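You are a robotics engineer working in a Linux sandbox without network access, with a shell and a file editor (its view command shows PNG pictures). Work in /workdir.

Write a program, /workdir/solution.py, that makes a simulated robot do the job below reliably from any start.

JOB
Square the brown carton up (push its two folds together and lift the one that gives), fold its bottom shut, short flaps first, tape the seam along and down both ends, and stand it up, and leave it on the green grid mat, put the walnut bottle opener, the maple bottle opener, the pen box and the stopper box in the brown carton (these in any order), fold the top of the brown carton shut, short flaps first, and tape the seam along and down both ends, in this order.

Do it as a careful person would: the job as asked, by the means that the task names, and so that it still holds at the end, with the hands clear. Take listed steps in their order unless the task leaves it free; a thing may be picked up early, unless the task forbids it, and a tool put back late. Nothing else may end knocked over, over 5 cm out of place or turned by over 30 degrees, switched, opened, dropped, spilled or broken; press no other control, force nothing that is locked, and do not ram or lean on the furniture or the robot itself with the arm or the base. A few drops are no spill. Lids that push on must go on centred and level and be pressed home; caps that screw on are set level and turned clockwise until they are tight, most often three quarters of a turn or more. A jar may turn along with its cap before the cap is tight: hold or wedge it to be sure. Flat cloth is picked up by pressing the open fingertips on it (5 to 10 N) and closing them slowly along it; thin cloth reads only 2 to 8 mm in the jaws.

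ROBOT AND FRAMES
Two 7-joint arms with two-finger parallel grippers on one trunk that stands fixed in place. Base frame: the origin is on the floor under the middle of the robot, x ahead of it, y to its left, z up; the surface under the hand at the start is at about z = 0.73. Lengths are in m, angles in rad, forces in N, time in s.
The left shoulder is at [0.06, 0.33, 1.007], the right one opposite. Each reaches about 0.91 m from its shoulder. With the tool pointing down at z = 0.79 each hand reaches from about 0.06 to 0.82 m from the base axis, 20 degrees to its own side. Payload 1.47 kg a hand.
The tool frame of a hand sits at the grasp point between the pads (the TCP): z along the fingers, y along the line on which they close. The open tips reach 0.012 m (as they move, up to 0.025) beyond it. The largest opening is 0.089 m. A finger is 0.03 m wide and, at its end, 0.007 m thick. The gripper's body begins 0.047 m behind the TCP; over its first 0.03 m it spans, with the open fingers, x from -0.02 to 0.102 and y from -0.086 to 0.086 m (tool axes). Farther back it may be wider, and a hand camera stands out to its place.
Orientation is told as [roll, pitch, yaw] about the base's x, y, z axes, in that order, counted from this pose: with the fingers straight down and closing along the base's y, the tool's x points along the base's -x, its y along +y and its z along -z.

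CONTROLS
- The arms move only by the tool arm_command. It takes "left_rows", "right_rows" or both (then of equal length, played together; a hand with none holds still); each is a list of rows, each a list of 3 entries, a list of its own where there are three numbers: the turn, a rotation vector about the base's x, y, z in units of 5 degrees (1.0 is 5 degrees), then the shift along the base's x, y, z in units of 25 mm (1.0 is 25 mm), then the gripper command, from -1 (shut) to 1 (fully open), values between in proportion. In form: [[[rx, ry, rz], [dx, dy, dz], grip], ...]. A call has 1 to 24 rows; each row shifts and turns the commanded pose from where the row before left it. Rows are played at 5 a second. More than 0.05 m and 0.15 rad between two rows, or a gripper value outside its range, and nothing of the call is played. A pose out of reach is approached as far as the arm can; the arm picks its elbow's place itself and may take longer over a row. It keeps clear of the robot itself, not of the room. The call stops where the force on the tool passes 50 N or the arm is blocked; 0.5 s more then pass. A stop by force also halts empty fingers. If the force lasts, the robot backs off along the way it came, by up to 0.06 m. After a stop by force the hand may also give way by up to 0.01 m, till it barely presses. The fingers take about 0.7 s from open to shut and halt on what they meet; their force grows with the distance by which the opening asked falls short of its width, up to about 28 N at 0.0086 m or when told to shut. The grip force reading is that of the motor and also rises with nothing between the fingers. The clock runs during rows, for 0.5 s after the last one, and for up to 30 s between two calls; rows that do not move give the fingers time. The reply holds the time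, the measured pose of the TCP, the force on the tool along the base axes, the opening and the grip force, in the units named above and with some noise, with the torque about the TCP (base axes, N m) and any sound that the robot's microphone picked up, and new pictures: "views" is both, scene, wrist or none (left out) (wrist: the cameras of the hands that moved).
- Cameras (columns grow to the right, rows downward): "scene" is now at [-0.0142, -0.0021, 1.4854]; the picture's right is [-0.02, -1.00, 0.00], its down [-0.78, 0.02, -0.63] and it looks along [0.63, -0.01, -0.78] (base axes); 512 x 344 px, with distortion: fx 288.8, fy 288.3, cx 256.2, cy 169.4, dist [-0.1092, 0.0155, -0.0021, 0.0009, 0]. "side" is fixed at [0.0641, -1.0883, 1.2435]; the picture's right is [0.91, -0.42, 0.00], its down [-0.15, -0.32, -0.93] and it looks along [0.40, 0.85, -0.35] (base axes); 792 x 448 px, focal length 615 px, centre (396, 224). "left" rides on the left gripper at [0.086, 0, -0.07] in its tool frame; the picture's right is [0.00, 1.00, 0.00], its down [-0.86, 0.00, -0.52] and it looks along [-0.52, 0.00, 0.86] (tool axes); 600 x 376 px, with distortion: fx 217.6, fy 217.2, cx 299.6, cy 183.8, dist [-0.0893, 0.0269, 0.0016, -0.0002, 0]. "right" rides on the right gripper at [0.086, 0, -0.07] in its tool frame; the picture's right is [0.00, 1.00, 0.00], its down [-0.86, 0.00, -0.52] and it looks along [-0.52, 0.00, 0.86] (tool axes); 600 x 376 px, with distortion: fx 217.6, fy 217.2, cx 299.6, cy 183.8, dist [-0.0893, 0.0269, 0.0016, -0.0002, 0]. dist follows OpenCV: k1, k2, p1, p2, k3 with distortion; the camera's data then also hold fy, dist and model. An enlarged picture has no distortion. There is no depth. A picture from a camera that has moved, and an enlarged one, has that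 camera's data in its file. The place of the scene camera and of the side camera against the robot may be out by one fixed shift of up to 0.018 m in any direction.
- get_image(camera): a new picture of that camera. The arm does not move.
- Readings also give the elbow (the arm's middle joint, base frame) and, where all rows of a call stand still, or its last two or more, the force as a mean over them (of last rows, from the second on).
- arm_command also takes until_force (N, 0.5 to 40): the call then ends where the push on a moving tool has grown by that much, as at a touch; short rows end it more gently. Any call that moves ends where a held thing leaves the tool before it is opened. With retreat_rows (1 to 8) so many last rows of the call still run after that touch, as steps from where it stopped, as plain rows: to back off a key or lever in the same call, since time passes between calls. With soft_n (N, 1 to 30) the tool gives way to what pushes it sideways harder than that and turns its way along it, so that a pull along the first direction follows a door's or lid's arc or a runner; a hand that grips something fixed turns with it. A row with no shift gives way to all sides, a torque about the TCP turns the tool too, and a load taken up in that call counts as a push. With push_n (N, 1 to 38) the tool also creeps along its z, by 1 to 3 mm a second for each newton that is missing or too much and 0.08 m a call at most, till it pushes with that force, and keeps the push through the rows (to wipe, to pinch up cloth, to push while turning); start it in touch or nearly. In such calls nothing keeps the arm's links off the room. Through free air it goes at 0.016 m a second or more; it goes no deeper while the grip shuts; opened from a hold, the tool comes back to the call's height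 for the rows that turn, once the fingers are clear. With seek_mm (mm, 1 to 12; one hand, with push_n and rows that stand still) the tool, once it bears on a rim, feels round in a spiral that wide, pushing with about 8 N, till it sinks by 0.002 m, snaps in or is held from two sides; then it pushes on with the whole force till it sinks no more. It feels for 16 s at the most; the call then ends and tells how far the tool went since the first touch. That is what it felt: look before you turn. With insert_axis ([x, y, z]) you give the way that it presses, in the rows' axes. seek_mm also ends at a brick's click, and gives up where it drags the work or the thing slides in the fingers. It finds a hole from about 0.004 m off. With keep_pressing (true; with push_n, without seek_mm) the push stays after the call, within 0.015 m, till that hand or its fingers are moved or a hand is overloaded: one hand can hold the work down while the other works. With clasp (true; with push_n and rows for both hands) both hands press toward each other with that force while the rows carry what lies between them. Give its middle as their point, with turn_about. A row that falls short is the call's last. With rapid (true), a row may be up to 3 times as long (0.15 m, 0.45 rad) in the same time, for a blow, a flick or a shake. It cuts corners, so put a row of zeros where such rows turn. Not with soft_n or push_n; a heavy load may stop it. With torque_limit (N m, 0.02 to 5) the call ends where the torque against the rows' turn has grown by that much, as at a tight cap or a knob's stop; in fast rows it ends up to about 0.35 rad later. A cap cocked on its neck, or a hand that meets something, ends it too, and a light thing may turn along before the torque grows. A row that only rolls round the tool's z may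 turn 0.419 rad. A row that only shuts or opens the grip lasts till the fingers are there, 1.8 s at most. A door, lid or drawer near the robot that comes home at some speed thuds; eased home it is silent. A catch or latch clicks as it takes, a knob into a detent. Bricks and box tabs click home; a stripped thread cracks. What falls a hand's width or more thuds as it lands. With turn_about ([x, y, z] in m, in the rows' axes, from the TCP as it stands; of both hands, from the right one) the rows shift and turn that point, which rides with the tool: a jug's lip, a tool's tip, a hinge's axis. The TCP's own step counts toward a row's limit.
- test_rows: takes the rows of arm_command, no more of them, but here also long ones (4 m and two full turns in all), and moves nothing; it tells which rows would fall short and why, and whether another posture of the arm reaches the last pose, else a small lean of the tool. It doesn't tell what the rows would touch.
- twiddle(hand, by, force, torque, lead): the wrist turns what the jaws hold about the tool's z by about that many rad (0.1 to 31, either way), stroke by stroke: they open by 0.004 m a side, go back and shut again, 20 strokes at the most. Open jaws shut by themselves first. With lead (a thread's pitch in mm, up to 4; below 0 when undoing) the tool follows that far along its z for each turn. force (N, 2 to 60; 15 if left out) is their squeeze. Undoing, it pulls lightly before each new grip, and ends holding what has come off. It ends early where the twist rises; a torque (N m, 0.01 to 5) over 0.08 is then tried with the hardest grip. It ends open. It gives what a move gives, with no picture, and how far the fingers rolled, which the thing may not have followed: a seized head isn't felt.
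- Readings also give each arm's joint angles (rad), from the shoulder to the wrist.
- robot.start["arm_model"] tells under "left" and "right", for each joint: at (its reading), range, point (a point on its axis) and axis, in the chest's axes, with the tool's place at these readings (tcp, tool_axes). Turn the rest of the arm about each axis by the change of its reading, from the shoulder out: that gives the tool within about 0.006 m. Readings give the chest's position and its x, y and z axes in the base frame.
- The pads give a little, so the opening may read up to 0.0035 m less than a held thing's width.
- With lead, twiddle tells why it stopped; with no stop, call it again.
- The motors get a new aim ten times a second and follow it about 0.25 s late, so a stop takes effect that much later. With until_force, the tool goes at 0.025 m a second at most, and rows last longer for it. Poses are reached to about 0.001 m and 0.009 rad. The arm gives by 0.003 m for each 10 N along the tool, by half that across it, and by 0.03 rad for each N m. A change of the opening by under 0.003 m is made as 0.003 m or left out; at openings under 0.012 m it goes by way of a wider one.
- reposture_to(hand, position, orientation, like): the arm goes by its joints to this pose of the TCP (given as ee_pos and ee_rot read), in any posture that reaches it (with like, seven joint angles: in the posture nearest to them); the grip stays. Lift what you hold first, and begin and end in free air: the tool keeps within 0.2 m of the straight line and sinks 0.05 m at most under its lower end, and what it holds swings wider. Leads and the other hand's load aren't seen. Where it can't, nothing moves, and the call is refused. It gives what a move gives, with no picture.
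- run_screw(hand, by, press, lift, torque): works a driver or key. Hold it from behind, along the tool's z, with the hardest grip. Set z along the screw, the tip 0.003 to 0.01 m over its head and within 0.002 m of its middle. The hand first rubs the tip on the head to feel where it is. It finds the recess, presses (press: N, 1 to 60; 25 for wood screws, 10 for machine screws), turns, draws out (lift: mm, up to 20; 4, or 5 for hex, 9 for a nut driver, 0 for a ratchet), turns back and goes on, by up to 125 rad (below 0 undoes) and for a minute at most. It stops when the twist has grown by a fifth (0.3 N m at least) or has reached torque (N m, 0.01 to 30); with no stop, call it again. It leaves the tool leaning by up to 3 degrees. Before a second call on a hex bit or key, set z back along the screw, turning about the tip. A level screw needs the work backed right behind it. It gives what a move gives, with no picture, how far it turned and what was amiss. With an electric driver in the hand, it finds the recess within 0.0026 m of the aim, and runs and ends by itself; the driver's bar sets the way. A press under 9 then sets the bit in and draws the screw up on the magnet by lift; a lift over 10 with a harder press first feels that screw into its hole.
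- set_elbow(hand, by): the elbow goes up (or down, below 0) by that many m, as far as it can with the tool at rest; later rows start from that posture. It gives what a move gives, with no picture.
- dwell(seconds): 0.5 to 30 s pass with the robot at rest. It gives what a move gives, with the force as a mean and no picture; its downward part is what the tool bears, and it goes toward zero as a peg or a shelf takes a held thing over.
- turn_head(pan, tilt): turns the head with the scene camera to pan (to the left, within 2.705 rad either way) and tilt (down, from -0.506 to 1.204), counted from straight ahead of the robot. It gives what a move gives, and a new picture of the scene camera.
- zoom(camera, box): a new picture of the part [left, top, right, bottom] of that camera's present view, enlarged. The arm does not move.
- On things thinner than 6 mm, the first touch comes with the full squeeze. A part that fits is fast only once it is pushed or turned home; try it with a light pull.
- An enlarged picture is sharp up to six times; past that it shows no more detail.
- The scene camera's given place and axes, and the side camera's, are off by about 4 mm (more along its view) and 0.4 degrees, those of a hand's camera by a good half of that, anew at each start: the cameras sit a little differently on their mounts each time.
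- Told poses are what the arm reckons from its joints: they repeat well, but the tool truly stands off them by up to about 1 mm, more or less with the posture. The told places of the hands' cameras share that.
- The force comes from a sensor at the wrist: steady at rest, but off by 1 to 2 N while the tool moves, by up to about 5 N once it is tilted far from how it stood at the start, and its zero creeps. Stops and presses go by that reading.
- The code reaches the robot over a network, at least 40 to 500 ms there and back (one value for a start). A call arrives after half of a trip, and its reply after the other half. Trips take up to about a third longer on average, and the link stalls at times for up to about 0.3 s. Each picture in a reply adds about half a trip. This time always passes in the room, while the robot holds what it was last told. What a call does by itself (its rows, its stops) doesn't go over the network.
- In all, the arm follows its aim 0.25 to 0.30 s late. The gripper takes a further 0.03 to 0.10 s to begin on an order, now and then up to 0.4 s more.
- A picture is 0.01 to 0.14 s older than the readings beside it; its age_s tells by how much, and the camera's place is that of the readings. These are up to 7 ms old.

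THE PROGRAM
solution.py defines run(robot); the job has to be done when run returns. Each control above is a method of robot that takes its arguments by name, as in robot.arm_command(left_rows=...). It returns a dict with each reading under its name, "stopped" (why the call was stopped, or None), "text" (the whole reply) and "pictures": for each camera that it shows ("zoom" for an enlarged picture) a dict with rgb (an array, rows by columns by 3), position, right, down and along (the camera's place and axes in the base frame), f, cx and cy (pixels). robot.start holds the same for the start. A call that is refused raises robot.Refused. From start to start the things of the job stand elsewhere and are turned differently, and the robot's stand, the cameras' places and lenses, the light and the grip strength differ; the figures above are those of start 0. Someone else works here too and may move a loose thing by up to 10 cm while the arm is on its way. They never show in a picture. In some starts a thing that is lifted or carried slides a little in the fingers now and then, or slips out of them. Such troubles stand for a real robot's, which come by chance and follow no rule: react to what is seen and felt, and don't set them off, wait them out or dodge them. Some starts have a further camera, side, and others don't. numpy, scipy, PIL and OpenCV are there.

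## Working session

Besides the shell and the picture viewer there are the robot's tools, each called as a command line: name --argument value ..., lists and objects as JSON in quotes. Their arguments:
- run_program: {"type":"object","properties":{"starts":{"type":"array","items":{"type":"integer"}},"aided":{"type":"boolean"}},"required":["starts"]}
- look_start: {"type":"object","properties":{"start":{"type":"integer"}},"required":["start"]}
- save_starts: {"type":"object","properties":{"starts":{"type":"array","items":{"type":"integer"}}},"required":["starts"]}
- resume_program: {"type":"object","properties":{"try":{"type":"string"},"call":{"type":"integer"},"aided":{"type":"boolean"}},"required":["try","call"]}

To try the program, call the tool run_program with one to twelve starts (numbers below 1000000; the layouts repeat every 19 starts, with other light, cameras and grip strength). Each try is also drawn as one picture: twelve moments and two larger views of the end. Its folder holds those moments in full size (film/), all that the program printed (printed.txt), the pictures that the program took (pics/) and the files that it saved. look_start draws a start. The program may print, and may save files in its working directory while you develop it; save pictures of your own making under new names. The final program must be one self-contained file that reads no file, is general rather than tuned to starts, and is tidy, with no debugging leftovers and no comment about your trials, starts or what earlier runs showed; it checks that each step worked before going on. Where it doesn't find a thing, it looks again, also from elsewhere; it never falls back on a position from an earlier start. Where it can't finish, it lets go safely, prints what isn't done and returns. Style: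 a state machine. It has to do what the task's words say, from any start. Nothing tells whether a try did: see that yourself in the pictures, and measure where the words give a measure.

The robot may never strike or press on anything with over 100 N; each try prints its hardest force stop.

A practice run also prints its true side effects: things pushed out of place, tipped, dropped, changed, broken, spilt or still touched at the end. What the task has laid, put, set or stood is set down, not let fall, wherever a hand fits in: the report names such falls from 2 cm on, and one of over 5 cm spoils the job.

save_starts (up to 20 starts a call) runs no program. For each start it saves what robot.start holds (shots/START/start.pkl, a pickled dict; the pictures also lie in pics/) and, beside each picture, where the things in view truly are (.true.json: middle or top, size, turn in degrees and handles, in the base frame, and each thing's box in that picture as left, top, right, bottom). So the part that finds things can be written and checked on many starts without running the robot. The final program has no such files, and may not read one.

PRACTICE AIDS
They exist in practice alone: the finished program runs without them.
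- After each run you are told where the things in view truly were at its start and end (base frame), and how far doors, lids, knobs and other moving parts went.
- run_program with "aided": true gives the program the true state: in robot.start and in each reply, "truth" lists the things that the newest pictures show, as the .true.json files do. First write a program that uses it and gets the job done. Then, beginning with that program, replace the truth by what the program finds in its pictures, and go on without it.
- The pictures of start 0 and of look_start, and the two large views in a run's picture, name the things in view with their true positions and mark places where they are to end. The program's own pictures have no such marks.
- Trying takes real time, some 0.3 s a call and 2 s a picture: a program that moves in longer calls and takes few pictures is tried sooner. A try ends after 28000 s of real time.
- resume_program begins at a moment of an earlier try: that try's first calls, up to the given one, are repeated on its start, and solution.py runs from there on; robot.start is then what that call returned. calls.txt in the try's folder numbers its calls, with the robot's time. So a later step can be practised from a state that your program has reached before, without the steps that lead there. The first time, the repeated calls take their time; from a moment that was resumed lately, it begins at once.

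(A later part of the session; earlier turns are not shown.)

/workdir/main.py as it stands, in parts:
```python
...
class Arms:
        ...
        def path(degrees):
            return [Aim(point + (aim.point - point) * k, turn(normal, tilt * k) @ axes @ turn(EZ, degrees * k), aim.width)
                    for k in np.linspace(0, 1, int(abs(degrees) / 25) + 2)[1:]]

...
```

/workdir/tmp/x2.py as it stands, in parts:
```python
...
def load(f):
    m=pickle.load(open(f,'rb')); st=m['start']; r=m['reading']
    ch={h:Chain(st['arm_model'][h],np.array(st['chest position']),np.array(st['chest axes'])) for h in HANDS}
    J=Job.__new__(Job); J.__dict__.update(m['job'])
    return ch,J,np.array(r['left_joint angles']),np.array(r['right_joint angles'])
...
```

```bash
cd /workdir; sed -n 900,1000p src/d_job.py; head -60 runs/083_start165/log.txt | cut -c1-330 | tools/st
```

```text
        if not newcomer(self.contents, contents):
            raise Trouble(f'the {name} is not to be seen in the carton')
        self.done.add(f'put the {self.waiting.pop(0)} in')
        return self.go_on(contents)

    def retrieve(self):
        """Takes out a good that has fallen into the carton, so that it can be laid in. Its height is felt for."""
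        arms, name, box, fallen = self.arms, self.waiting[0], self.box, self.fallen
        x, y, _ = fallen.point + (np.clip(fallen.point[1], -0.04, 0.04) - fallen.point[1]) * fallen.ey
        pitch, yaw = np.interp(y, [-0.03, 0.04], [25, 0]), np.clip(fallen.yaw, -30, 30)
        axes = min((self.in_carton(pitch, roll, yaw) for roll in range(-20, 21)), key=lambda axes: abs(x - 0.09 * axes[:, 2] @ box.ex))
        with self.reaching_in(Aim(box.at(x, y, 0.06) - tip_reach(0) * axes[:, 2], axes, 0), pitch):
            if not arms.shift('left', -0.1 * EZ, step=0.005, touch=3):
                raise Trouble(f'the {name} was not felt')
            top = arms.point['left']
            arms.go('left', Aim(top + 0.012 * EZ), Aim(width=0.051, rows=5))
            arms.go('left', Aim(top - 0.02 * EZ), step=0.004, touch=6)
            arms.grasp('left', name, 0.017, 0.05)
        self.choice = 1, pitch, 0
        arms.go('left', Aim(self.hub()))
        return 'fetch'

    def finish(self):
        self.arms.park(*HANDS)
        print('The job is done.')
        return 'stop'


def run(robot):
    job, state = Job(robot), 'survey'
    while state != 'stop':
        state = job.step(state)
== survey
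1 survey:1022 t2 L[0.45 0.05 1.03] F[0.4 0.1 0.3] w89 R[0.45 -0.3 1.03] F[-0.5 -0.1 0.5] w89 !J7=-3.01 c[0.569, -0.078, 0.732] y-110.0 t0
4 survey:1025 t6 L[0.62 0.05 1.03] F[-0.1 0.2 0.1] w89 
6 survey:1025 t10 R[0.62 -0.3 1.03] F[0.3 -0.5 -0.1] w89 
8 survey:1027 t14 L[0.361 0.519 1.12] F[0.5 0.0 -0.5] w89 
9 survey:1027 t16 R[0.361 -0.559 1.12] F[0.0 0.0 0.3] w89 
 cal [-0.5 -0.2] 0.24 {'s': [-6.1, 2.9, 5.5, -0.4, 2.8, -11.0], 'l': [-0.1, -0.2, 1.5, 1.1, 0.6, -3.7], 'r': [-1.1, 2.1, -7.7, 0.5, 3.7, -1.4]}
== find_things
 see maple bottle opener scene 1 q92 n64 [] err [-3.9 -0.9] 0.0 sh90
 see stopper box scene 1 q100 n72 [] err [-0.7 1. ] -0.6 sh90
 see walnut bottle opener scene 1 q100 n76 [] err [-1.6 -0.7] 0.4 sh90
 see pen box scene 1 q100 n86 [] err [-2.2 0.4] 0.2 sh90
 see tape gun scene 1 q81/48/51/33 n92 [0] err [ 2.4 -0.4] 0.7 sh90
== make_room
 see lying carton scene 1 q90 n243 [2] err [-0.2 -0.9] 0.2 sh2
== square
18 square:1104 t29 L[0.613 0.045 0.899] F[0.3 -0.1 -0.4] w89 
19 square:1104 t33 R[0.474 -0.343 0.9] F[-0.2 -0.2 0.1] w89 
 see lying carton left 1 q96 n178 [2] err [-2.5 -2.7] 0.5 sh2
21 square:1107 t36 L[0.614 0.043 0.811] F[0.5 0.0 -0.1] w50 R[0.474 -0.343 0.81] F[0.0 -0.2 -0.1] w50 
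22 square:1108 t39 L[0.614 0.043 0.756] F[0.7 0.0 -0.2] w50 R[0.474 -0.343 0.754] F[0.0 -0.4 0.1] w50 
23 square:1109 t40 L[0.612 0.04 0.756] F[0.4 0.2 -0.2] w50 
24 square:1110 t43 R[0.477 -0.333 0.754] F[-0.1 -0.7 0.0] w50 c[0.57, -0.075, 0.732] y-110.0 t0 stopped in row 15 (right hand): TOUCH; the
25 square:1112 t44 l4N R[0.478 -0.331 0.754] F[-1.5 -4.0 0.5] w50 c[0.571, -0.072, 0.732] y-110.0 t0
26 square:1138 t50 L[0.611 0.032 0.839] F[1.1 2.4 -0.5] w50 R[0.484 -0.314 0.824] F[-0.6 -2.6 -0.6] w50 c[0.571, -0.078, 0.774] y-110.0 t21 stopped in row 21 (right hand): the force on the tool passed
!! square: stopped in row 21 (right hand): the force on the tool passed its limit at 50 N (the readings are from after the stop)
== review
28 back_off:944 t52 L[0.611 0.033 0.839] F[1.8 3.1 -0.2] w70 R[0.484 -0.314 0.823] F[-1.1 -3.1 -0.3] w70 c[0.58, -0.081, 0.776] y-109.0 t21
29 back_off:948 t54 L[0.61 0.031 1.039] F[1.2 3.3 -0.1] w70 R[0.484 -0.313 1.04] F[-1.2 -2.7 -0.4] w70 c[0.64, -0.106, 0.985] y-89.0 t82
30 back_off:949 t58 L[0.36 0.519 1.12] F[0.3 0.2 -0.1] w70 c[0.665, -0.005, 0.854] y-103.0 t90
31 back_off:949 t61 R[0.36 -0.56 1.12] F[-0.3 -0.3 -0.1] w70 
 see carton scene 1 q33/33/18/16/32/39/57 n24 [99, 1] err [ 45.9 -32.7] 53.4 sh51
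== overfold
 see standing carton scene 2 q48/45 none
!! overfold: the standing carton was not found
== review
36 back_off:944 t71 L[0.36 0.519 1.121] F[0.3 0.1 -0.5] w89 R[0.36 -0.56 1.12] F[-0.2 -0.4 -0.2] w89 
37 back_off:949 t72 L[0.36 0.519 1.121] F[0.2 0.3 -0.4] w89 
38 back_off:949 t73 R[0.36 -0.56 1.12] F[-0.3 -0.2 -0.2] w89 
 see carton scene 1 q34/34/18/16/32/39/56 n22 [99, 1] err [ 45.9 -32.6] 53.4 sh51
== overfold
 see standing carton scene 2 q48/45 none
!! overfold: the standing carton was not found
== review
43 back_off:944 t83 L[0.36 0.519 1.121] F[0.4 0.0 -0.7] w89 R[0.36 -0.56 1.12] F[-0.2 -0.4 -0.3] w89 
44 back_off:949 t84 L[0.36 0.519 1.121] F[0.5 0.0 -0.6] w89 
45 back_off:949 t85 R[0.36 -0.56 1.12] F[-0.2 -0.3 -0.2] w89 
 see carton scene 1 q34/34/17/16/32/38/56 n22 [99, 1] err [ 45.7 -32.8] 53.2 sh51
== overfold
 see standing carton scene 2 q48/44 none
!! overfold: the standing carton was not found
== review
50 back_off:944 t95 L[0.36 0.519 1.121] F[0.5 0.1 -0.3] w89 R[0.36 -0.56 1.12] F[-0.2 -0.3 -0.2] w89 
51 back_off:949 t96 L[0.36 0.519 1.121] F[0.6 0.1 -0.5] w89 
52 back_off:949 t97 R[0.36 -0.56 1.12] F[-0.1 -0.3 -0.2] w89 
 see carton scene 1 q34/33/18/16/32/38/57 n24 [100, 1] err [ 45.3 -33.1] 53.0 sh51
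== overfold
 see standing carton scene 2 q48/45 none
!! overfold: the standing carton was not found
== review
```

View /workdir/runs/083_start165/film.png

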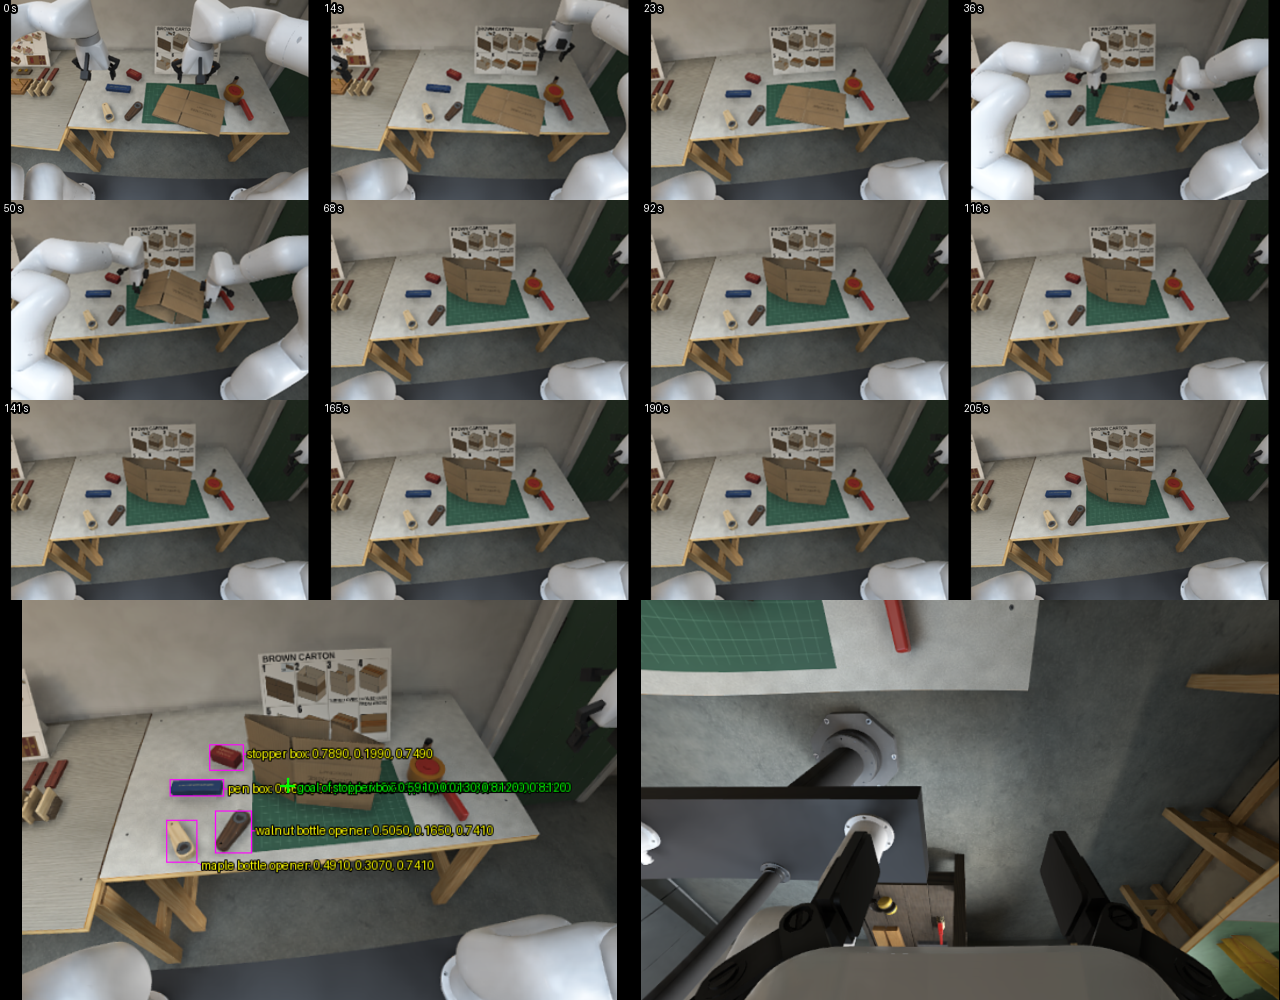

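View /workdir/runs/083_start165/s026_square.png

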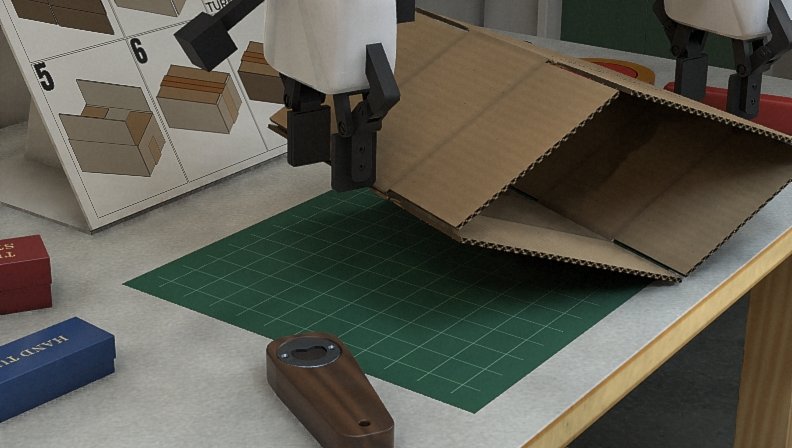

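```bash
cd /workdir; cat exp_sq.py; cat dev.py | head -150
```

```text
import sys; sys.path.insert(0,'/workdir')
from dev import *
def trial(job,configs):
    self=job; arms,flat=job.arms,job.box; T=job.robot
    for hand in HANDS:
        out = SIDE[hand] * flat.ey
        arms.swing_to(hand, flat.at(0, FOLD[hand], 0.17) + 0.02 * out, tool(-EZ, out), POSTURE['fold'][hand])
    fold = {hand: flat.at(0, FOLD[hand], 0) for hand in HANDS}
    out = {hand: SIDE[hand] * flat.ey for hand in HANDS}
    arms.move(**{hand: [Aim(fold[hand] + 0.021 * out[hand] + 0.08 * EZ, width=0.05)] for hand in HANDS})
    home={hand:(fold[hand] + 0.021 * out[hand] + 0.025 * EZ,arms.axes[hand]) for hand in HANDS}
    for tilt,ll,lr,up in configs:
        arms.approach(**{hand: [Aim(*home[hand])] for hand in HANDS})
        arms.shift('left', -0.003 * out['left'])
        arms.shift('right', -0.026 * out['right'], step=0.001, touch=4)
        arms.shift('right', -0.005 * out['right'], rest=2)
        contact = vec(-0.015, 0, 0.018); axes=dict(arms.axes)
        A,C=(arms.point[h]+axes[h]@contact for h in HANDS); d=np.linalg.norm(A-C); ax=np.cross(EZ,flat.ey)
        def hold(k,squeeze):
            t=tilt*k; la=turn(ax,ll*k)@axes['left']; ra=turn(ax,lr*k)@axes['right']; c=C+up*k*EZ
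            return dict(left=Aim(c+(d-squeeze)*(cos(t)*flat.ey+sin(t)*EZ)-la@contact,la),right=Aim(c-ra@contact,ra))
        def run(keys,**o): aims=[hold(*k) for k in keys]; arms.move(**{h:[a[h] for a in aims] for h in HANDS},**o)
        run([(k,0.002*k) for k in np.linspace(0,1,12)[1:]],rest=2); o=f'cfg {tilt},{ll},{lr},{up}:'
        for s in np.arange(0.002,0.04,0.003):
            run([(1,s)],rest=2); F=np.linalg.norm(arms.force('left')); lw=T.truth['brown carton left wall']['now']; o+=f' {F:.0f}N/{lw:.1f}'
            if lw>6 or F>30: break
        run([(1,0.002)],step=0.003); run([(k,0.002*k) for k in np.linspace(1,0,12)[1:]])
        arms.move(step=0.002,**{hand: [Aim(*home[hand])] for hand in HANDS}); print(o,'->',T.truth['brown carton left wall']['now'],flush=True)
    arms.move(**{hand: [Aim(home[hand][0]+0.1*EZ)] for hand in HANDS})
def go(robot,pkl,configs):
    drive(robot,resume=pkl,until='square',snaps=False,after=lambda job:trial(job,configs))
"""development harness: logging, truth, state save/restore"""
import sys,os,pickle,json,time,traceback; sys.path.insert(0,'/workdir')
import numpy as np, main as M, lib
from main import *
M.Place.rest='plate'
np.set_printoptions(precision=4,suppress=True,linewidth=220)
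CAMS=pickle.load(open('/workdir/shots/0/start.pkl','rb'))
LO,HI=np.array(CAMS['arm_model']['left']['range']).T
SHOWQ=False
class Spy:
    """wraps the robot: counts calls, keeps the truth, logs"""
    def __init__(s,robot,n0=0):
        s._r=robot; s.start=robot.start; s.Refused=robot.Refused; s.n=n0; s.truth={}; s.seen=set(); s.last=robot.start; s.note(robot.start); s.showq=SHOWQ; s.at={}; s.job=None; s.goods=True; s.prev=None; s.log=open('log.txt','w')
    def note(s,r):
        if r.get('truth'): s.seen={t['name'] for t in r['truth']}
        for t in r.get('truth') or []: s.truth[t['name']]=t
        if 'left_ee_pos' in r: s.last=r
    def moved(s):
        """loose things that changed place, and the place of held things in the hand"""
        o=''; job=s.job
        for n in(*GOODS,'red tape gun','green grid mat'):
            if n not in s.seen: continue
            t=s.truth[n]; p=np.array(t.get('centre',t.get('top'))); hand=None
            for h,(name,_) in (job.arms.loads.items() if job else()):
                if name in n: hand=h
            if hand:
                R=Rotation.from_euler('xyz',s.last[hand+'_ee_rot']).as_matrix()@HAND_DOWN; p=R.T@(p-s.last[hand+'_ee_pos'])
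            k=(hand,p,t['yaw']); old=s.at.get(n)
            if old is None or old[0]!=hand or np.linalg.norm(old[1]-p)>(0.003 if hand else 0.005) or (not hand and abs((old[2]-k[2]+90)%180-90)>4):
                s.at[n]=k
                if old: o+=f" [{n.split()[-2] if 'gun' in n else n[:3]} {'in' if hand else 'at'} {np.round(p*1000).astype(int).tolist()}{'' if hand else ' y%.0f t%s'%(t['yaw'],t.get('tilt'))}]"
        return o
    def rol(s):
        J=s.job; t=s.truth.get('red tape gun')
        if not(J and J.hold and 'right' in J.arms.loads and getattr(J,'now','') in('first_end','down_end')): return ''
        old=J.arms.reading; J.arms.reading=s.last; a=J.roller_place(); p,R=J.arms.pose('right'); J.arms.reading=old; o=f' rol {a[0]*1e3:.1f} {a[1]*1e3:.1f} {a[2]:.0f}'
        if 'red tape gun' in s.seen:
            c=np.array(t['centre']); z=-R[:,2]; e=c-np.array(t['handles'][0]); e=unit(e); z=unit(z-e*(z@e)); x=turn(z,-np.degrees(np.arctan2(0.0173,0.0933)))@e; y=np.cross(z,x)
            q=J.box.local(c+0.1432*x-0.051*y); o+=f' true {q[1]*1e3:.1f} {(q[2]-TOP)*1e3:.1f} x{q[0]*1e3:.1f}'
        return o
    def ang(s):
        T=s.truth
        if 'brown carton' not in T: return ''
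        a=' '.join(''.join(w[0] for w in n.split()[2:])[:2]+'%d'%t['now']+('' if n in s.seen else '?') for n,t in sorted(T.items()) if 'now' in t and t['now'] and not n.endswith(('back wall','right wall')) and abs(t['now'])>2.5)
        if s.goods and T['brown carton']['centre'][2]<0.79 and 'pen box' in T:
            c=T['brown carton']; B=Place(*c['centre'],c['yaw']+90)
            for n in GOODS:
                d=B.axes.T@(np.array(T[n]['centre'])-B.at(-0.077,0,-0.05))
                if abs(d[0])<0.08 and abs(d[1])<0.12 and n in s.seen: a+=f" {n[:3]}{np.round(d*1000).astype(int).tolist()}/{(T[n]['yaw']-B.yaw+45)%90-45:.0f}/{T[n].get('tilt')}"
        c=T['brown carton']; a+=' c%s y%s t%s'%(c['centre'],c['yaw'],c['tilt']); k=a.replace('?',''); same=k==getattr(s,'prev',None); s.prev=k; return '' if same else a
    def __getattr__(s,name):
        f=getattr(s._r,name)
        def call(**k):
            s.n+=1
            try: r=f(**k)
            except s.Refused as e:
                print(s.n,name,'REFUSED',e,file=s.log,flush=True); raise
            s.note(r)
            if name in('arm_command','reposture_to','set_elbow'):
                fr=sys._getframe(1)
                while fr.f_back and not isinstance(fr.f_locals.get('self'),M.Job) and fr.f_code.co_filename.endswith('main.py'): fr=fr.f_back
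                o=f"{s.n} {fr.f_code.co_name}:{fr.f_lineno} t{r['clock']:.0f}"
                for h in HANDS:
                    if not(h+'_rows' in k or k.get('hand')==h):
                        if np.linalg.norm(r[h+'_ft_force'])>3: o+=f" {h[0]}{np.linalg.norm(r[h+'_ft_force']):.0f}N"
                    else:
                        q=np.array(r[h+'_joint angles']); m=np.minimum(q-LO,HI-q)
                        o+=f" {h[0].upper()}{np.round(r[h+'_ee_pos'],3).tolist()} F{np.round(r[h+'_ft_force'],1).tolist()} w{r[h+'_gripper_width']*1000:.0f}".replace(', ',' ')
                        if m.min()<0.25: o+=f' !J{m.argmin()+1}={q[m.argmin()]:.2f}'
                        if (name=='reposture_to' and k.get('hand')==h) or (s.showq and h+'_rows' in k): o+=(' q'+str(np.round(q,1).tolist())+' e'+str(np.round(r[h+'_elbow'],2).tolist())).replace(', ',' ')
                ex=[l[:260] if 'reach' in l else l[:90] for l in r['text'].split('\n') if l and not l.startswith(('clock','left_','right_','chest','head','left joints','right joints','stops so far'))]
                print(o+s.rol(),s.ang()+s.moved(),*ex,file=s.log,flush=True)
            return r
        return call
def tplace(t,flip=False):
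    yaw=t['yaw']+(90 if t['size'][1]>t['size'][0] else 0)
    return Place(*t['centre'],yaw)
def true_place(T,name):
    try:
        if name in GOODS: return tplace(T[name])
        if name==GUN: return Place(*T['red tape gun']['centre'],T['red tape gun']['yaw'])
        t=T['brown carton']; sh=T['brown carton left wall']['now']
        if name!='standing carton': return Place(*t['centre'][:2],TABLE,t['yaw']+90,sh)
        l,r=(np.array(T[f'brown carton {h} wall']['centre']) for h in HANDS)
        if (l-r)[1]<0: l,r=r,l
        d=l-r; return Place(*(l+r)/2,np.degrees(np.arctan2(d[1],d[0]))-90,sh)
    except KeyError: return None
RealEyes=M.Eyes
class TruthEyes(RealEyes):
    """the real eyes, with every look saved and compared with the truth"""
    def view(s,camera,picture):
        v=RealEyes.view(s,camera,picture); v.rec=dict(camera=camera,picture=picture,balls=s.arms.balls(camera),white=v.white,fault=s.faults[camera]); s.recs=getattr(s,'recs',[])+[v.rec]; return v
    def peek(s,name,hands,shape=None):
        s.recs=[]
        for h in hands: s.glance(h)
        if shape is not None: s.zoom(np.vstack(shape)*(1,1,0)+(0,0,s.arms.point['right'][2]-0.05),0.08)
        pickle.dump(dict(name=name,views=s.recs,truth=s.robot.truth,box=s.robot.job.box,pose={h:s.arms.pose(h) for h in HANDS},reading={k:v for k,v in s.arms.reading.items() if k!='pictures'}),open(f'p{s.robot.n:03d}_{name}.pkl','wb')); s.recs=[]
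    def gun_in_hand(s):
        s.recs=[]; n=None
        try: n=RealEyes.gun_in_hand(s); return n
        finally:
            t=s.robot.truth.get('red tape gun'); p,R=s.arms.pose('right'); o=''
            if t: c=R.T@(np.array(t['centre'])-p); e=R.T@(np.array(t['handles'][0])-p)-c; o=f"true {np.round(c*1000,1)} {np.degrees(np.arctan2(e[2],e[0])):.1f}"
            print('   hold',None if n is None else np.round(n*[1e3,1e3,1e3,1,1],1),o,file=s.robot.log,flush=True)
            pickle.dump(dict(views=s.recs,truth=s.robot.truth,pose={h:s.arms.pose(h) for h in HANDS}),open(f'p{s.robot.n:03d}_gun.pkl','wb')); s.recs=[]
    def tape_shares(s,box,hand):
        s.recs=[]; r=RealEyes.tape_shares(s,box,hand); print('   tape',hand,np.round(r,2),file=s.robot.log,flush=True)
        pickle.dump(dict(views=s.recs,truth=s.robot.truth,box=box),open(f'p{s.robot.n:03d}_tape.pkl','wb')); s.recs=[]; return r
    def contents(s,box):
        s.recs=[]; r=RealEyes.contents(s,box); pickle.dump(dict(views=s.recs,truth=s.robot.truth,box=box,map=r),open(f'p{s.robot.n:03d}_inside.pkl','wb')); s.recs=[]; return r
    def calibrate(s,views):
        m=RealEyes.calibrate(s,views); t=s.robot.truth.get('green grid mat'); pickle.dump(dict(views=s.recs,truth=s.robot.truth),open('v_cal.pkl','wb')); s.recs=[]
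        print('   cal',np.round((m.point-t['top'])[:2]*1000,1) if t else m.point,round(m.yaw,2),{c[0]:np.round(f*1000,1).tolist() for c,f in s.faults.items()},file=s.robot.log); return m
    def seek(s,name,views,guess,*a,**k):
        r=None; s.recs=[]; s.shares=[]
        try: r=RealEyes.seek(s,name,views,guess,*a,**k); return r
        finally:
            t=true_place(s.robot.truth,name); pickle.dump(dict(name=name,views=s.recs,guess=guess,true=t,truth=s.robot.truth,got=r),open(f'v{s.robot.n:03d}_{name.split()[0]}.pkl','wb'))
            o='none' if r is None else f"n{r.score} {np.round(r.form).astype(int).tolist()} "+(f"at {np.round(r.place.point[:2],3)} {r.place.yaw:.0f}" if t is None else f"err {np.round((r.place.point-t.point)[:2]*1000,1)} {(r.place.yaw-t.yaw+90)%180-90:.1f} sh{t.shear:.0f}")
            print('   see',name,s.recs[-1]['camera'] if s.recs else '',len(s.recs),'q'+'/'.join('%.0f'%(100*q) for q in s.shares),o,file=s.robot.log,flush=True); s.recs=[]
def snap(job,name,pt=None,rad=0.2,cam='side'):
    pt=job.box.point+0.04*EZ if pt is None else pt
    c=CAMS['pictures'][cam]; u=lib.proj(c,pt); d=(pt-c['position'])@c['along']; k=c['f']*rad/d; H,W=c['rgb'].shape[:2]
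    try: lib.save(job.robot.zoom(camera=cam,box=[int(b) for b in(max(0,u[0]-k*W/H),max(0,u[1]-k),min(W,u[0]+k*W/H),min(H,u[1]+k))])['pictures']['zoom'],name)
    except job.robot.Refused: pass
SKIP=('robot','arms','eyes')
def drive(robot,resume=None,state='survey',until='stop',truth=True,snaps=True,after=None,force=None,patch=None):
    mem=pickle.load(open(resume,'rb')) if resume else None
    spy=Spy(robot,mem['n'] if mem else 0)
    M.Eyes=TruthEyes
    if mem: spy.start=dict(mem['start'],**{k:v for k,v in robot.start.items() if k!='pictures'}); spy.start.update({k:v for k,v in mem['reading'].items() if k not in robot.start})
    job=spy.job=M.Job(spy)
    if mem:
        job.__dict__.update(mem['job']); job.arms.point,job.arms.axes,job.arms.opening,job.arms.loads=mem['arms']; state=mem['state']; spy.truth={**mem['truth'],**spy.truth}
        job.eyes.__dict__.update(mem.get('eyes',{})); state=force or state; job.__dict__.update(patch or {})
    t0=time.time(); said=[]; M.print=lambda *a:print(*a,file=spy.log) if a[0].startswith('   ') else (said.append(a),print('!!',*a),print('!!',*a,file=spy.log))
    try:
        while True:
            pickle.dump(dict(n=spy.n,state=state,job={k:v for k,v in job.__dict__.items() if k not in SKIP},arms=(job.arms.point,job.arms.axes,job.arms.opening,job.arms.loads),truth=spy.truth,
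                eyes={k:v for k,v in job.eyes.__dict__.items() if k not in('robot','r','arms','recs')},
                reading={k:v for k,v in job.arms.reading.items() if k!='pictures'},start={k:v for k,v in spy.start.items() if k!='pictures'}),open(f'm{spy.n:03d}_{state}.pkl','wb'))
            if state in(until,'stop'): break
            print(f'{spy.n}:{state}',end=' '); print('==',state,file=spy.log)
            old=job.now=state; nf=len(said); state=job.step(state)
            if (snaps or len(said)>nf and state!='stop') and job.box is not None: snap(job,f's{spy.n:03d}_{old}')
        if after: after(job)
    except Trouble as e:
        print('TROUBLE',e); print('TROUBLE',e,file=spy.log); snap(job,'s999',job.mat.point+0.15*EZ,0.3)
    except Exception: traceback.print_exc(file=sys.stdout)
    spy.log.close(); print('real',round(time.time()-t0))
```

```bash
cd /workdir; for d in runs/0{67,69,75,79,83}_*; do n=$(awk '/^== square/{f=1;next} /^== /{f=0} f' $d/log.txt | grep -c 'square:'); l=$(awk '/^== square/{f=1;next} /^== /{f=0} f' $d/log.txt | grep 'square:' | sed -n '7,8p' | grep -o 'F\[[^]]*\]\| t[0-9]* *$' | tr '\n' ' '); echo $d $n $l; done
```

```text
runs/067_start29 18 F[0.1 -5.3 0.8] t0 F[0.1 6.2 0.7] F[-0.6 -7.0 1.4] t22
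runs/067_start45 18 F[1.1 -3.7 -0.3] t0 F[-1.4 4.5 0.0] F[1.6 -4.8 0.8] t22
runs/067_start59 18 F[-0.1 -4.0 -0.2] t0 F[0.4 5.1 0.5] F[0.6 -5.1 0.7] t22
runs/067_start72 18 F[-0.3 -3.8 -0.3] t0 F[-0.3 5.8 0.6] F[-0.1 -4.9 0.5] t22
runs/069_start100 18 F[0.0 -4.2 -0.2] t0 F[-0.5 5.4 0.6] F[-0.7 -5.3 0.7] t22
runs/069_start101 18 F[1.4 -3.8 -0.2] t0 F[-2.7 5.7 0.8] F[2.4 -6.5 1.4] t21
runs/069_start103 18 F[0.9 -4.1 -0.5] t0 F[-0.9 5.4 0.6] F[1.1 -5.7 1.0] t22
runs/069_start104 18 F[-0.4 -4.8 0.1] t0 F[-0.4 6.5 0.9] F[-0.5 -6.0 0.6] t22
runs/069_start106 18 F[0.1 -4.3 0.1] t0 F[-0.4 6.0 0.5] F[-0.3 -5.9 0.9] t22
runs/069_start107 18 F[0.4 -4.0 1.0] t0 F[-0.5 7.4 1.6] F[-0.7 -7.5 1.6] t21
runs/069_start108 18 F[-1.2 -3.4 0.8] t0 F[1.7 4.6 0.3] F[-1.7 -5.1 0.4] t22
runs/069_start109 18 F[-0.1 -4.6 -0.6] t0 F[-0.6 4.9 0.3] F[-0.1 -5.8 0.7] t22
runs/069_start111 18 F[0.9 -4.5 -0.8] t0 F[-1.1 5.8 0.7] F[0.8 -6.7 0.0] t22
runs/069_start112 18 F[-0.5 -4.1 0.2] t0 F[0.3 5.1 0.6] F[-1.4 -5.8 1.2] t22
runs/069_start113 18 F[0.3 -3.8 -0.1] t0 F[-0.5 5.0 0.0] F[0.3 -4.9 0.6] t22
runs/069_start115 18 F[1.1 -3.7 -0.3] t0 F[-1.6 5.9 0.8] F[1.0 -5.7 1.2] t22
runs/075_start114 18 F[1.4 -3.9 -0.3] t0 F[-2.0 5.6 0.9] F[1.5 -5.0 0.8] t22
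runs/075_start116 18 F[0.3 -4.0 -0.6] t0 F[-0.8 4.7 0.3] F[0.8 -4.8 0.3] t22
runs/075_start117 18 F[1.4 -3.6 -0.5] t0 F[-2.5 6.2 1.1] F[2.0 -5.0 0.5] t22
runs/075_start118 18 F[0.6 -3.9 0.1] t0 F[-0.3 5.0 -0.1] F[-0.1 -5.4 0.5] t22
runs/075_start121 18 F[1.4 -3.7 1.0] t0 F[-2.1 5.2 0.7] F[1.8 -5.1 0.8] t22
runs/075_start124 18 F[0.3 -5.0 0.0] t0 F[0.3 6.4 1.2] F[0.0 -6.9 1.3] t22
runs/075_start129 18 F[-0.1 -3.9 0.2] t0 F[-0.6 5.6 0.6] F[-0.2 -5.1 0.7] t22
runs/075_start135 18 F[0.2 -3.6 -0.3] t0 F[-0.5 4.7 0.2] F[1.4 -4.3 0.3] t22
runs/075_start140 18 F[1.2 -3.9 -0.4] t0 F[-1.3 4.5 0.4] F[1.5 -4.3 0.2] t22
runs/075_start143 18 F[-0.2 -5.0 0.6] t0 F[-0.6 7.0 1.2] F[0.1 -6.9 1.4] t22
runs/075_start147 18 F[0.2 -4.4 -0.6] t0 F[0.1 5.9 0.7] F[0.3 -5.1 0.2] t22
runs/075_start151 18 F[0.5 -3.9 -0.1] t0 F[-0.2 5.1 0.6] F[0.9 -4.7 1.1] t22
runs/079_start152 18 F[1.5 -4.2 -0.5] t0 F[-2.3 5.6 0.5] F[2.0 -5.7 0.7] t22
runs/079_start153 18 F[1.6 -4.4 -0.6] t0 F[-2.1 6.7 1.8] F[1.5 -6.3 0.5] t22
runs/079_start154 18 F[0.4 -4.0 -0.7] t0 F[0.0 5.3 0.1] F[0.7 -5.4 0.2] t22
runs/079_start155 18 F[1.5 -3.6 -0.5] t0 F[-2.1 4.8 0.7] F[2.3 -5.8 1.2] t22
runs/079_start156 18 F[0.0 -3.9 0.4] t0 F[-0.1 4.7 0.3] F[-0.2 -4.9 0.3] t22
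runs/079_start157 18 F[-0.4 -4.6 -0.3] t0 F[-1.2 5.4 0.1] F[-0.7 -5.8 0.7] t22
runs/079_start158 18 F[1.8 -4.2 -0.5] t0 F[-2.5 5.0 1.5] F[2.1 -4.6 0.2] t22
runs/079_start159 18 F[1.1 -4.2 -0.4] t0 F[-2.0 5.6 0.7] F[1.4 -5.0 0.3] t22
runs/079_start160 18 F[1.1 -4.5 -0.1] t0 F[-1.0 5.4 0.5] F[1.3 -6.2 1.2] t22
runs/079_start161 18 F[0.0 -4.5 -0.2] t0 F[0.1 5.4 0.9] F[-1.0 -6.0 1.0] t22
runs/079_start162 18 F[-0.4 -4.8 1.0] t0 F[-0.3 6.5 0.7] F[-0.8 -6.4 1.4] t22
runs/079_start163 18 F[0.0 -4.0 0.3] t0 F[0.7 5.0 0.6] F[0.6 -5.7 0.6] t22
runs/083_start164 18 F[0.3 -3.7 -0.2] t0 F[-0.5 5.6 0.6] F[-0.3 -5.0 0.6] t22
runs/083_start165 9 F[-1.5 -4.0 0.5] t0 F[1.1 2.4 -0.5] F[-0.6 -2.6 -0.6]
runs/083_start166 18 F[0.2 -4.8 -0.4] t0 F[-0.9 6.6 1.0] F[-0.1 -6.0 0.7] t22
runs/083_start167 18 F[-0.1 -4.1 -0.4] t0 F[0.1 5.3 0.3] F[0.1 -5.0 0.1] t22
runs/083_start168 18 F[0.6 -4.0 -0.6] t0 F[-2.0 7.1 1.4] F[0.8 -5.4 1.0] t22
runs/083_start169 18 F[-0.5 -3.9 0.0] t0 F[0.3 5.7 0.8] F[-1.0 -5.4 0.4] t22
runs/083_start170 18 F[0.2 -4.2 -0.2] t0 F[-0.6 5.5 0.7] F[-0.2 -5.1 0.8] t22
runs/083_start171 18 F[1.1 -3.4 0.1] t0 F[-2.6 5.5 0.8] F[1.5 -4.8 0.6] t22
runs/083_start172 18 F[0.9 -4.2 1.1] t0 F[-1.5 5.6 0.2] F[1.5 -5.8 0.7] t22
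runs/083_start173 18 F[0.1 -4.4 -0.4] t0 F[-0.5 5.8 0.2] F[0.6 -5.5 0.7] t22
runs/083_start174 18 F[1.9 -3.9 -0.4] t0 F[-2.5 5.2 0.5] F[2.0 -6.0 1.0] t22
runs/083_start175 18 F[-0.5 -4.0 0.3] t0 F[0.7 5.6 -0.2] F[-0.3 -6.3 1.0] t22
```

View /workdir/runs/083_start172/film.png

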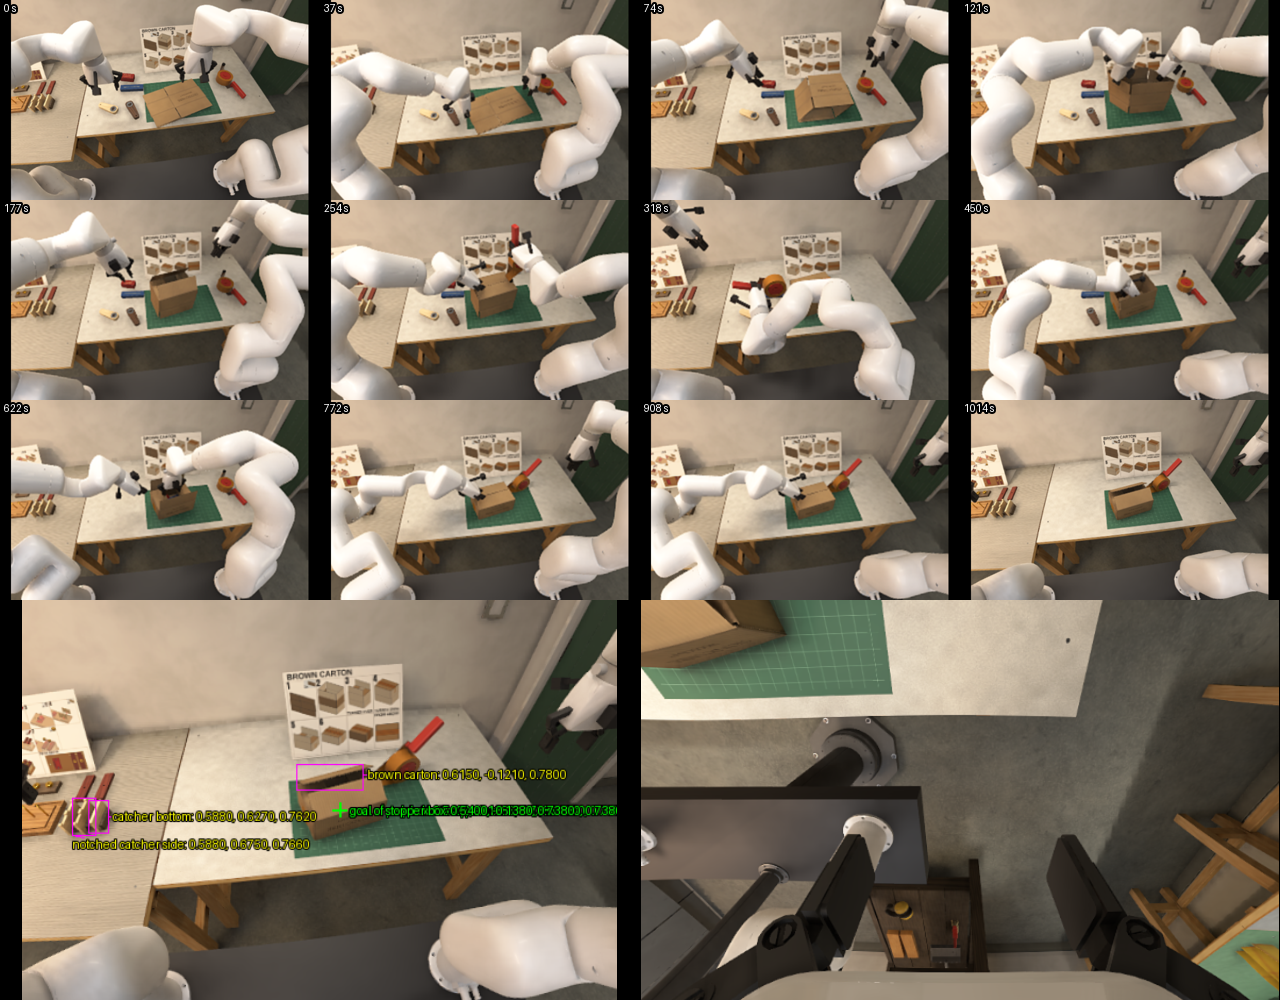

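```bash
cd /workdir; grep -n '^3[01][0-9] \|^29[5-9] \|^!!' runs/083_start172/log.txt | cut -c1-420 | head -50 | tools/st; ls runs/083_start172 | grep '^s\|^m3[01]\|^m29' | head -30
```

```text
315:!! lift_gun: the tape gun has turned in the fingers
324:295 put_gun:1519 t713 l7N R[0.557 -0.59 0.831] F[-0.4 0.0 0.3] w50 c[0.617, -0.133, 0.78] y-77.0 t90
325:296 find_gun_below:1356 t715 l6N R[0.596 -0.582 0.908] F[-0.4 0.3 0.6] w88 
328:298 take_gun:1363 t719 l7N R[0.505 -0.59 1.048] F[-0.6 0.5 0.2] w88 
329:299 take_gun:1364 t720 l8N R[0.556 -0.591 0.922] F[0.0 0.1 0.6] w89 
330:300 find_gun_below:1356 t722 l7N R[0.594 -0.583 0.909] F[-0.2 0.5 0.6] w89 
332:302 take_gun:1371 t726 l7N R[0.555 -0.591 0.823] F[-0.1 0.3 0.8] w50 
333:303 take_gun:1372 t729 l7N R[0.554 -0.591 0.762] F[-0.1 0.4 0.6] w50 c[0.618, -0.133, 0.78] y-77.0 t90
334:304 take_gun:1374 t732 l7N R[0.555 -0.591 0.763] F[0.1 0.2 0.7] w22 
337:306 lift_gun:1421 t736 l7N R[0.547 -0.62 0.8] F[-0.1 0.3 -3.6] w22 [tape in [-60, 17, 4]]
338:307 lift_gun:1425 t742 l7N R[0.603 -0.568 0.951] F[-0.3 0.2 -3.9] w22 
339:308 lift_gun:1425 t744 l7N R[0.623 -0.55 0.975] F[-0.3 0.1 -3.5] w22 
340:309 lift_gun:1427 t747 l7N R[0.625 -0.61 0.955] F[-0.6 -0.8 -3.5] w22 
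343:311 first_end:1435 t750 l7N R[0.62 -0.524 0.961] F[-0.7 -0.7 0.3] w0 rol -212.7 18.7 -47 c[0.617, -0.133, 0.78] y-77.0 t90 [wal at [541, -188, 770] y-159 t3] stopped in row 8 (right hand): the hel
344:!! first_end: the tape gun slipped out of the right hand
346:313 leave_seam:1502 t752 l6N R[0.63 -0.549 0.965] F[-0.6 -0.4 0.7] w0 !J6=-1.44 c[0.617, -0.133, 0.78] y-77.0 t90
347:314 leave_seam:1507 t755 l6N R[0.625 -0.61 0.954] F[-0.5 -0.2 0.9] w0 c[0.617, -0.133, 0.78] y-77.0 t90
349:315 back_off:944 t758 l7N R[0.625 -0.61 0.954] F[-0.5 -0.2 0.9] w20 
350:316 back_off:948 t760 l7N R[0.592 -0.592 1.04] F[-0.2 -0.5 0.4] w20 
351:317 back_off:949 t763 l6N R[0.36 -0.56 1.12] F[-0.1 0.2 0.3] w20 
355:!! review_gun: the tape gun was not found
362:!! review_gun: the tape gun was not found
369:!! review_gun: the tape gun was not found
376:!! review_gun: the tape gun was not found
383:!! review_gun: the tape gun was not found
390:!! review_gun: the tape gun was not found
397:!! review_gun: the tape gun was not found
404:!! review_gun: the tape gun was not found
411:!! review_gun: the tape gun was not found
418:!! review_gun: the tape gun was not found
425:!! review_gun: the tape gun was not found
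435:!! Not done: fold and tape its top; leave the tape gun in its place
m297_take_gun.pkl
m305_lift_gun.pkl
m310_first_end.pkl
m312_leave_seam.pkl
m314_review_gun.pkl
s287_lift_gun.json
s287_lift_gun.png
s311_first_end.json
s311_first_end.png
s322_review_gun.json
s322_review_gun.png
s330_review_gun.json
s330_review_gun.png
s338_review_gun.json
s338_review_gun.png
s346_review_gun.json
s346_review_gun.png
s354_review_gun.json
s354_review_gun.png
s362_review_gun.json
s362_review_gun.png
s370_review_gun.json
s370_review_gun.png
s378_review_gun.json
s378_review_gun.png
s386_review_gun.json
s386_review_gun.png
s394_review_gun.json
s394_review_gun.png
s402_review_gun.json
```

View /workdir/runs/083_start172/s322_review_gun.png

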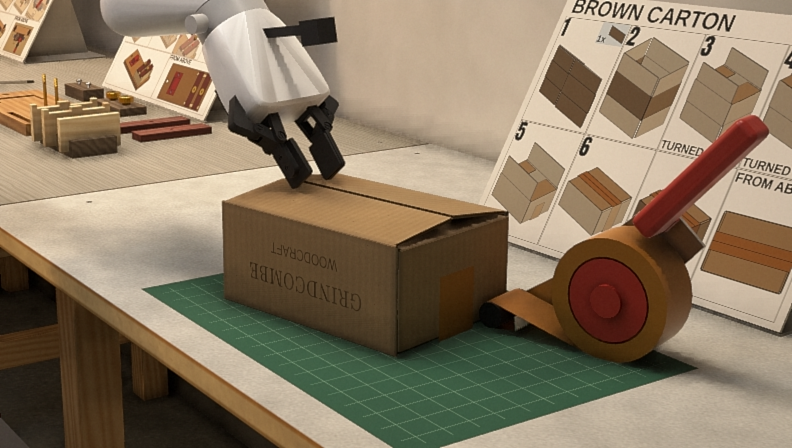

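```bash
cd /workdir; python3 - <<'E'
import json,pickle
t=pickle.load(open('runs/083_start172/m314_review_gun.pkl','rb')) if 0 else None
E
tools/py - <<'E'
import sys; sys.path.insert(0,'/workdir')
from dev import *
import glob
for f in sorted(glob.glob('runs/083_start172/v3[23]*_tape.pkl'))[:2]:
    d=pickle.load(open(f,'rb')); print(f,d['truth'].get('red tape gun'))
m=pickle.load(open('runs/083_start172/m314_review_gun.pkl','rb')); print(m['job']['box'].point,m['job']['box'].yaw,m['job']['mat'].point,m['job']['gun_home'].point,m['job']['gun_home'].yaw)
E
grep -h 'slipped out of the right' runs/0{69,75,79,83,60}_*/printed.txt | grep -o '[a-z_]*: the tape gun slipped' | sort | uniq -c; grep -h -o '[a-z_]*: the tape gun has turned\|[a-z_]*: the tape gun is not in' runs/0{69,75,79,83,60}_*/printed.txt | sort | uniq -c
```

```text
runs/083_start172/v322_tape.pkl {'name': 'red tape gun', 'centre': [0.639, -0.56, 0.921], 'size': [0.307, 0.125, 0.058], 'yaw': 69.0, 'tilt': 66, 'foot_top_z': [0.81, 1.032], 'handles': [[0.616, -0.642, 0.963]]}
runs/083_start172/v330_tape.pkl {'name': 'red tape gun', 'centre': [0.639, -0.56, 0.921], 'size': [0.307, 0.125, 0.058], 'yaw': 69.0, 'tilt': 66, 'foot_top_z': [0.81, 1.032], 'handles': [[0.616, -0.642, 0.963]]}
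[ 0.5434 -0.1502  0.78  ] 12.660605092687547 [ 0.5382 -0.2105  0.73  ] [ 0.6127 -0.5616  0.759 ] 11.976803351116182
      4 first_end: the tape gun slipped
      1 flip_gun: the tape gun slipped
      4 leave_seam: the tape gun slipped
      4 lift_gun: the tape gun slipped
      5 put_gun: the tape gun slipped
      3 lift_gun: the tape gun has turned
      3 lift_gun: the tape gun is not in
      1 take_gun: the tape gun has turned
      2 take_gun: the tape gun is not in
```

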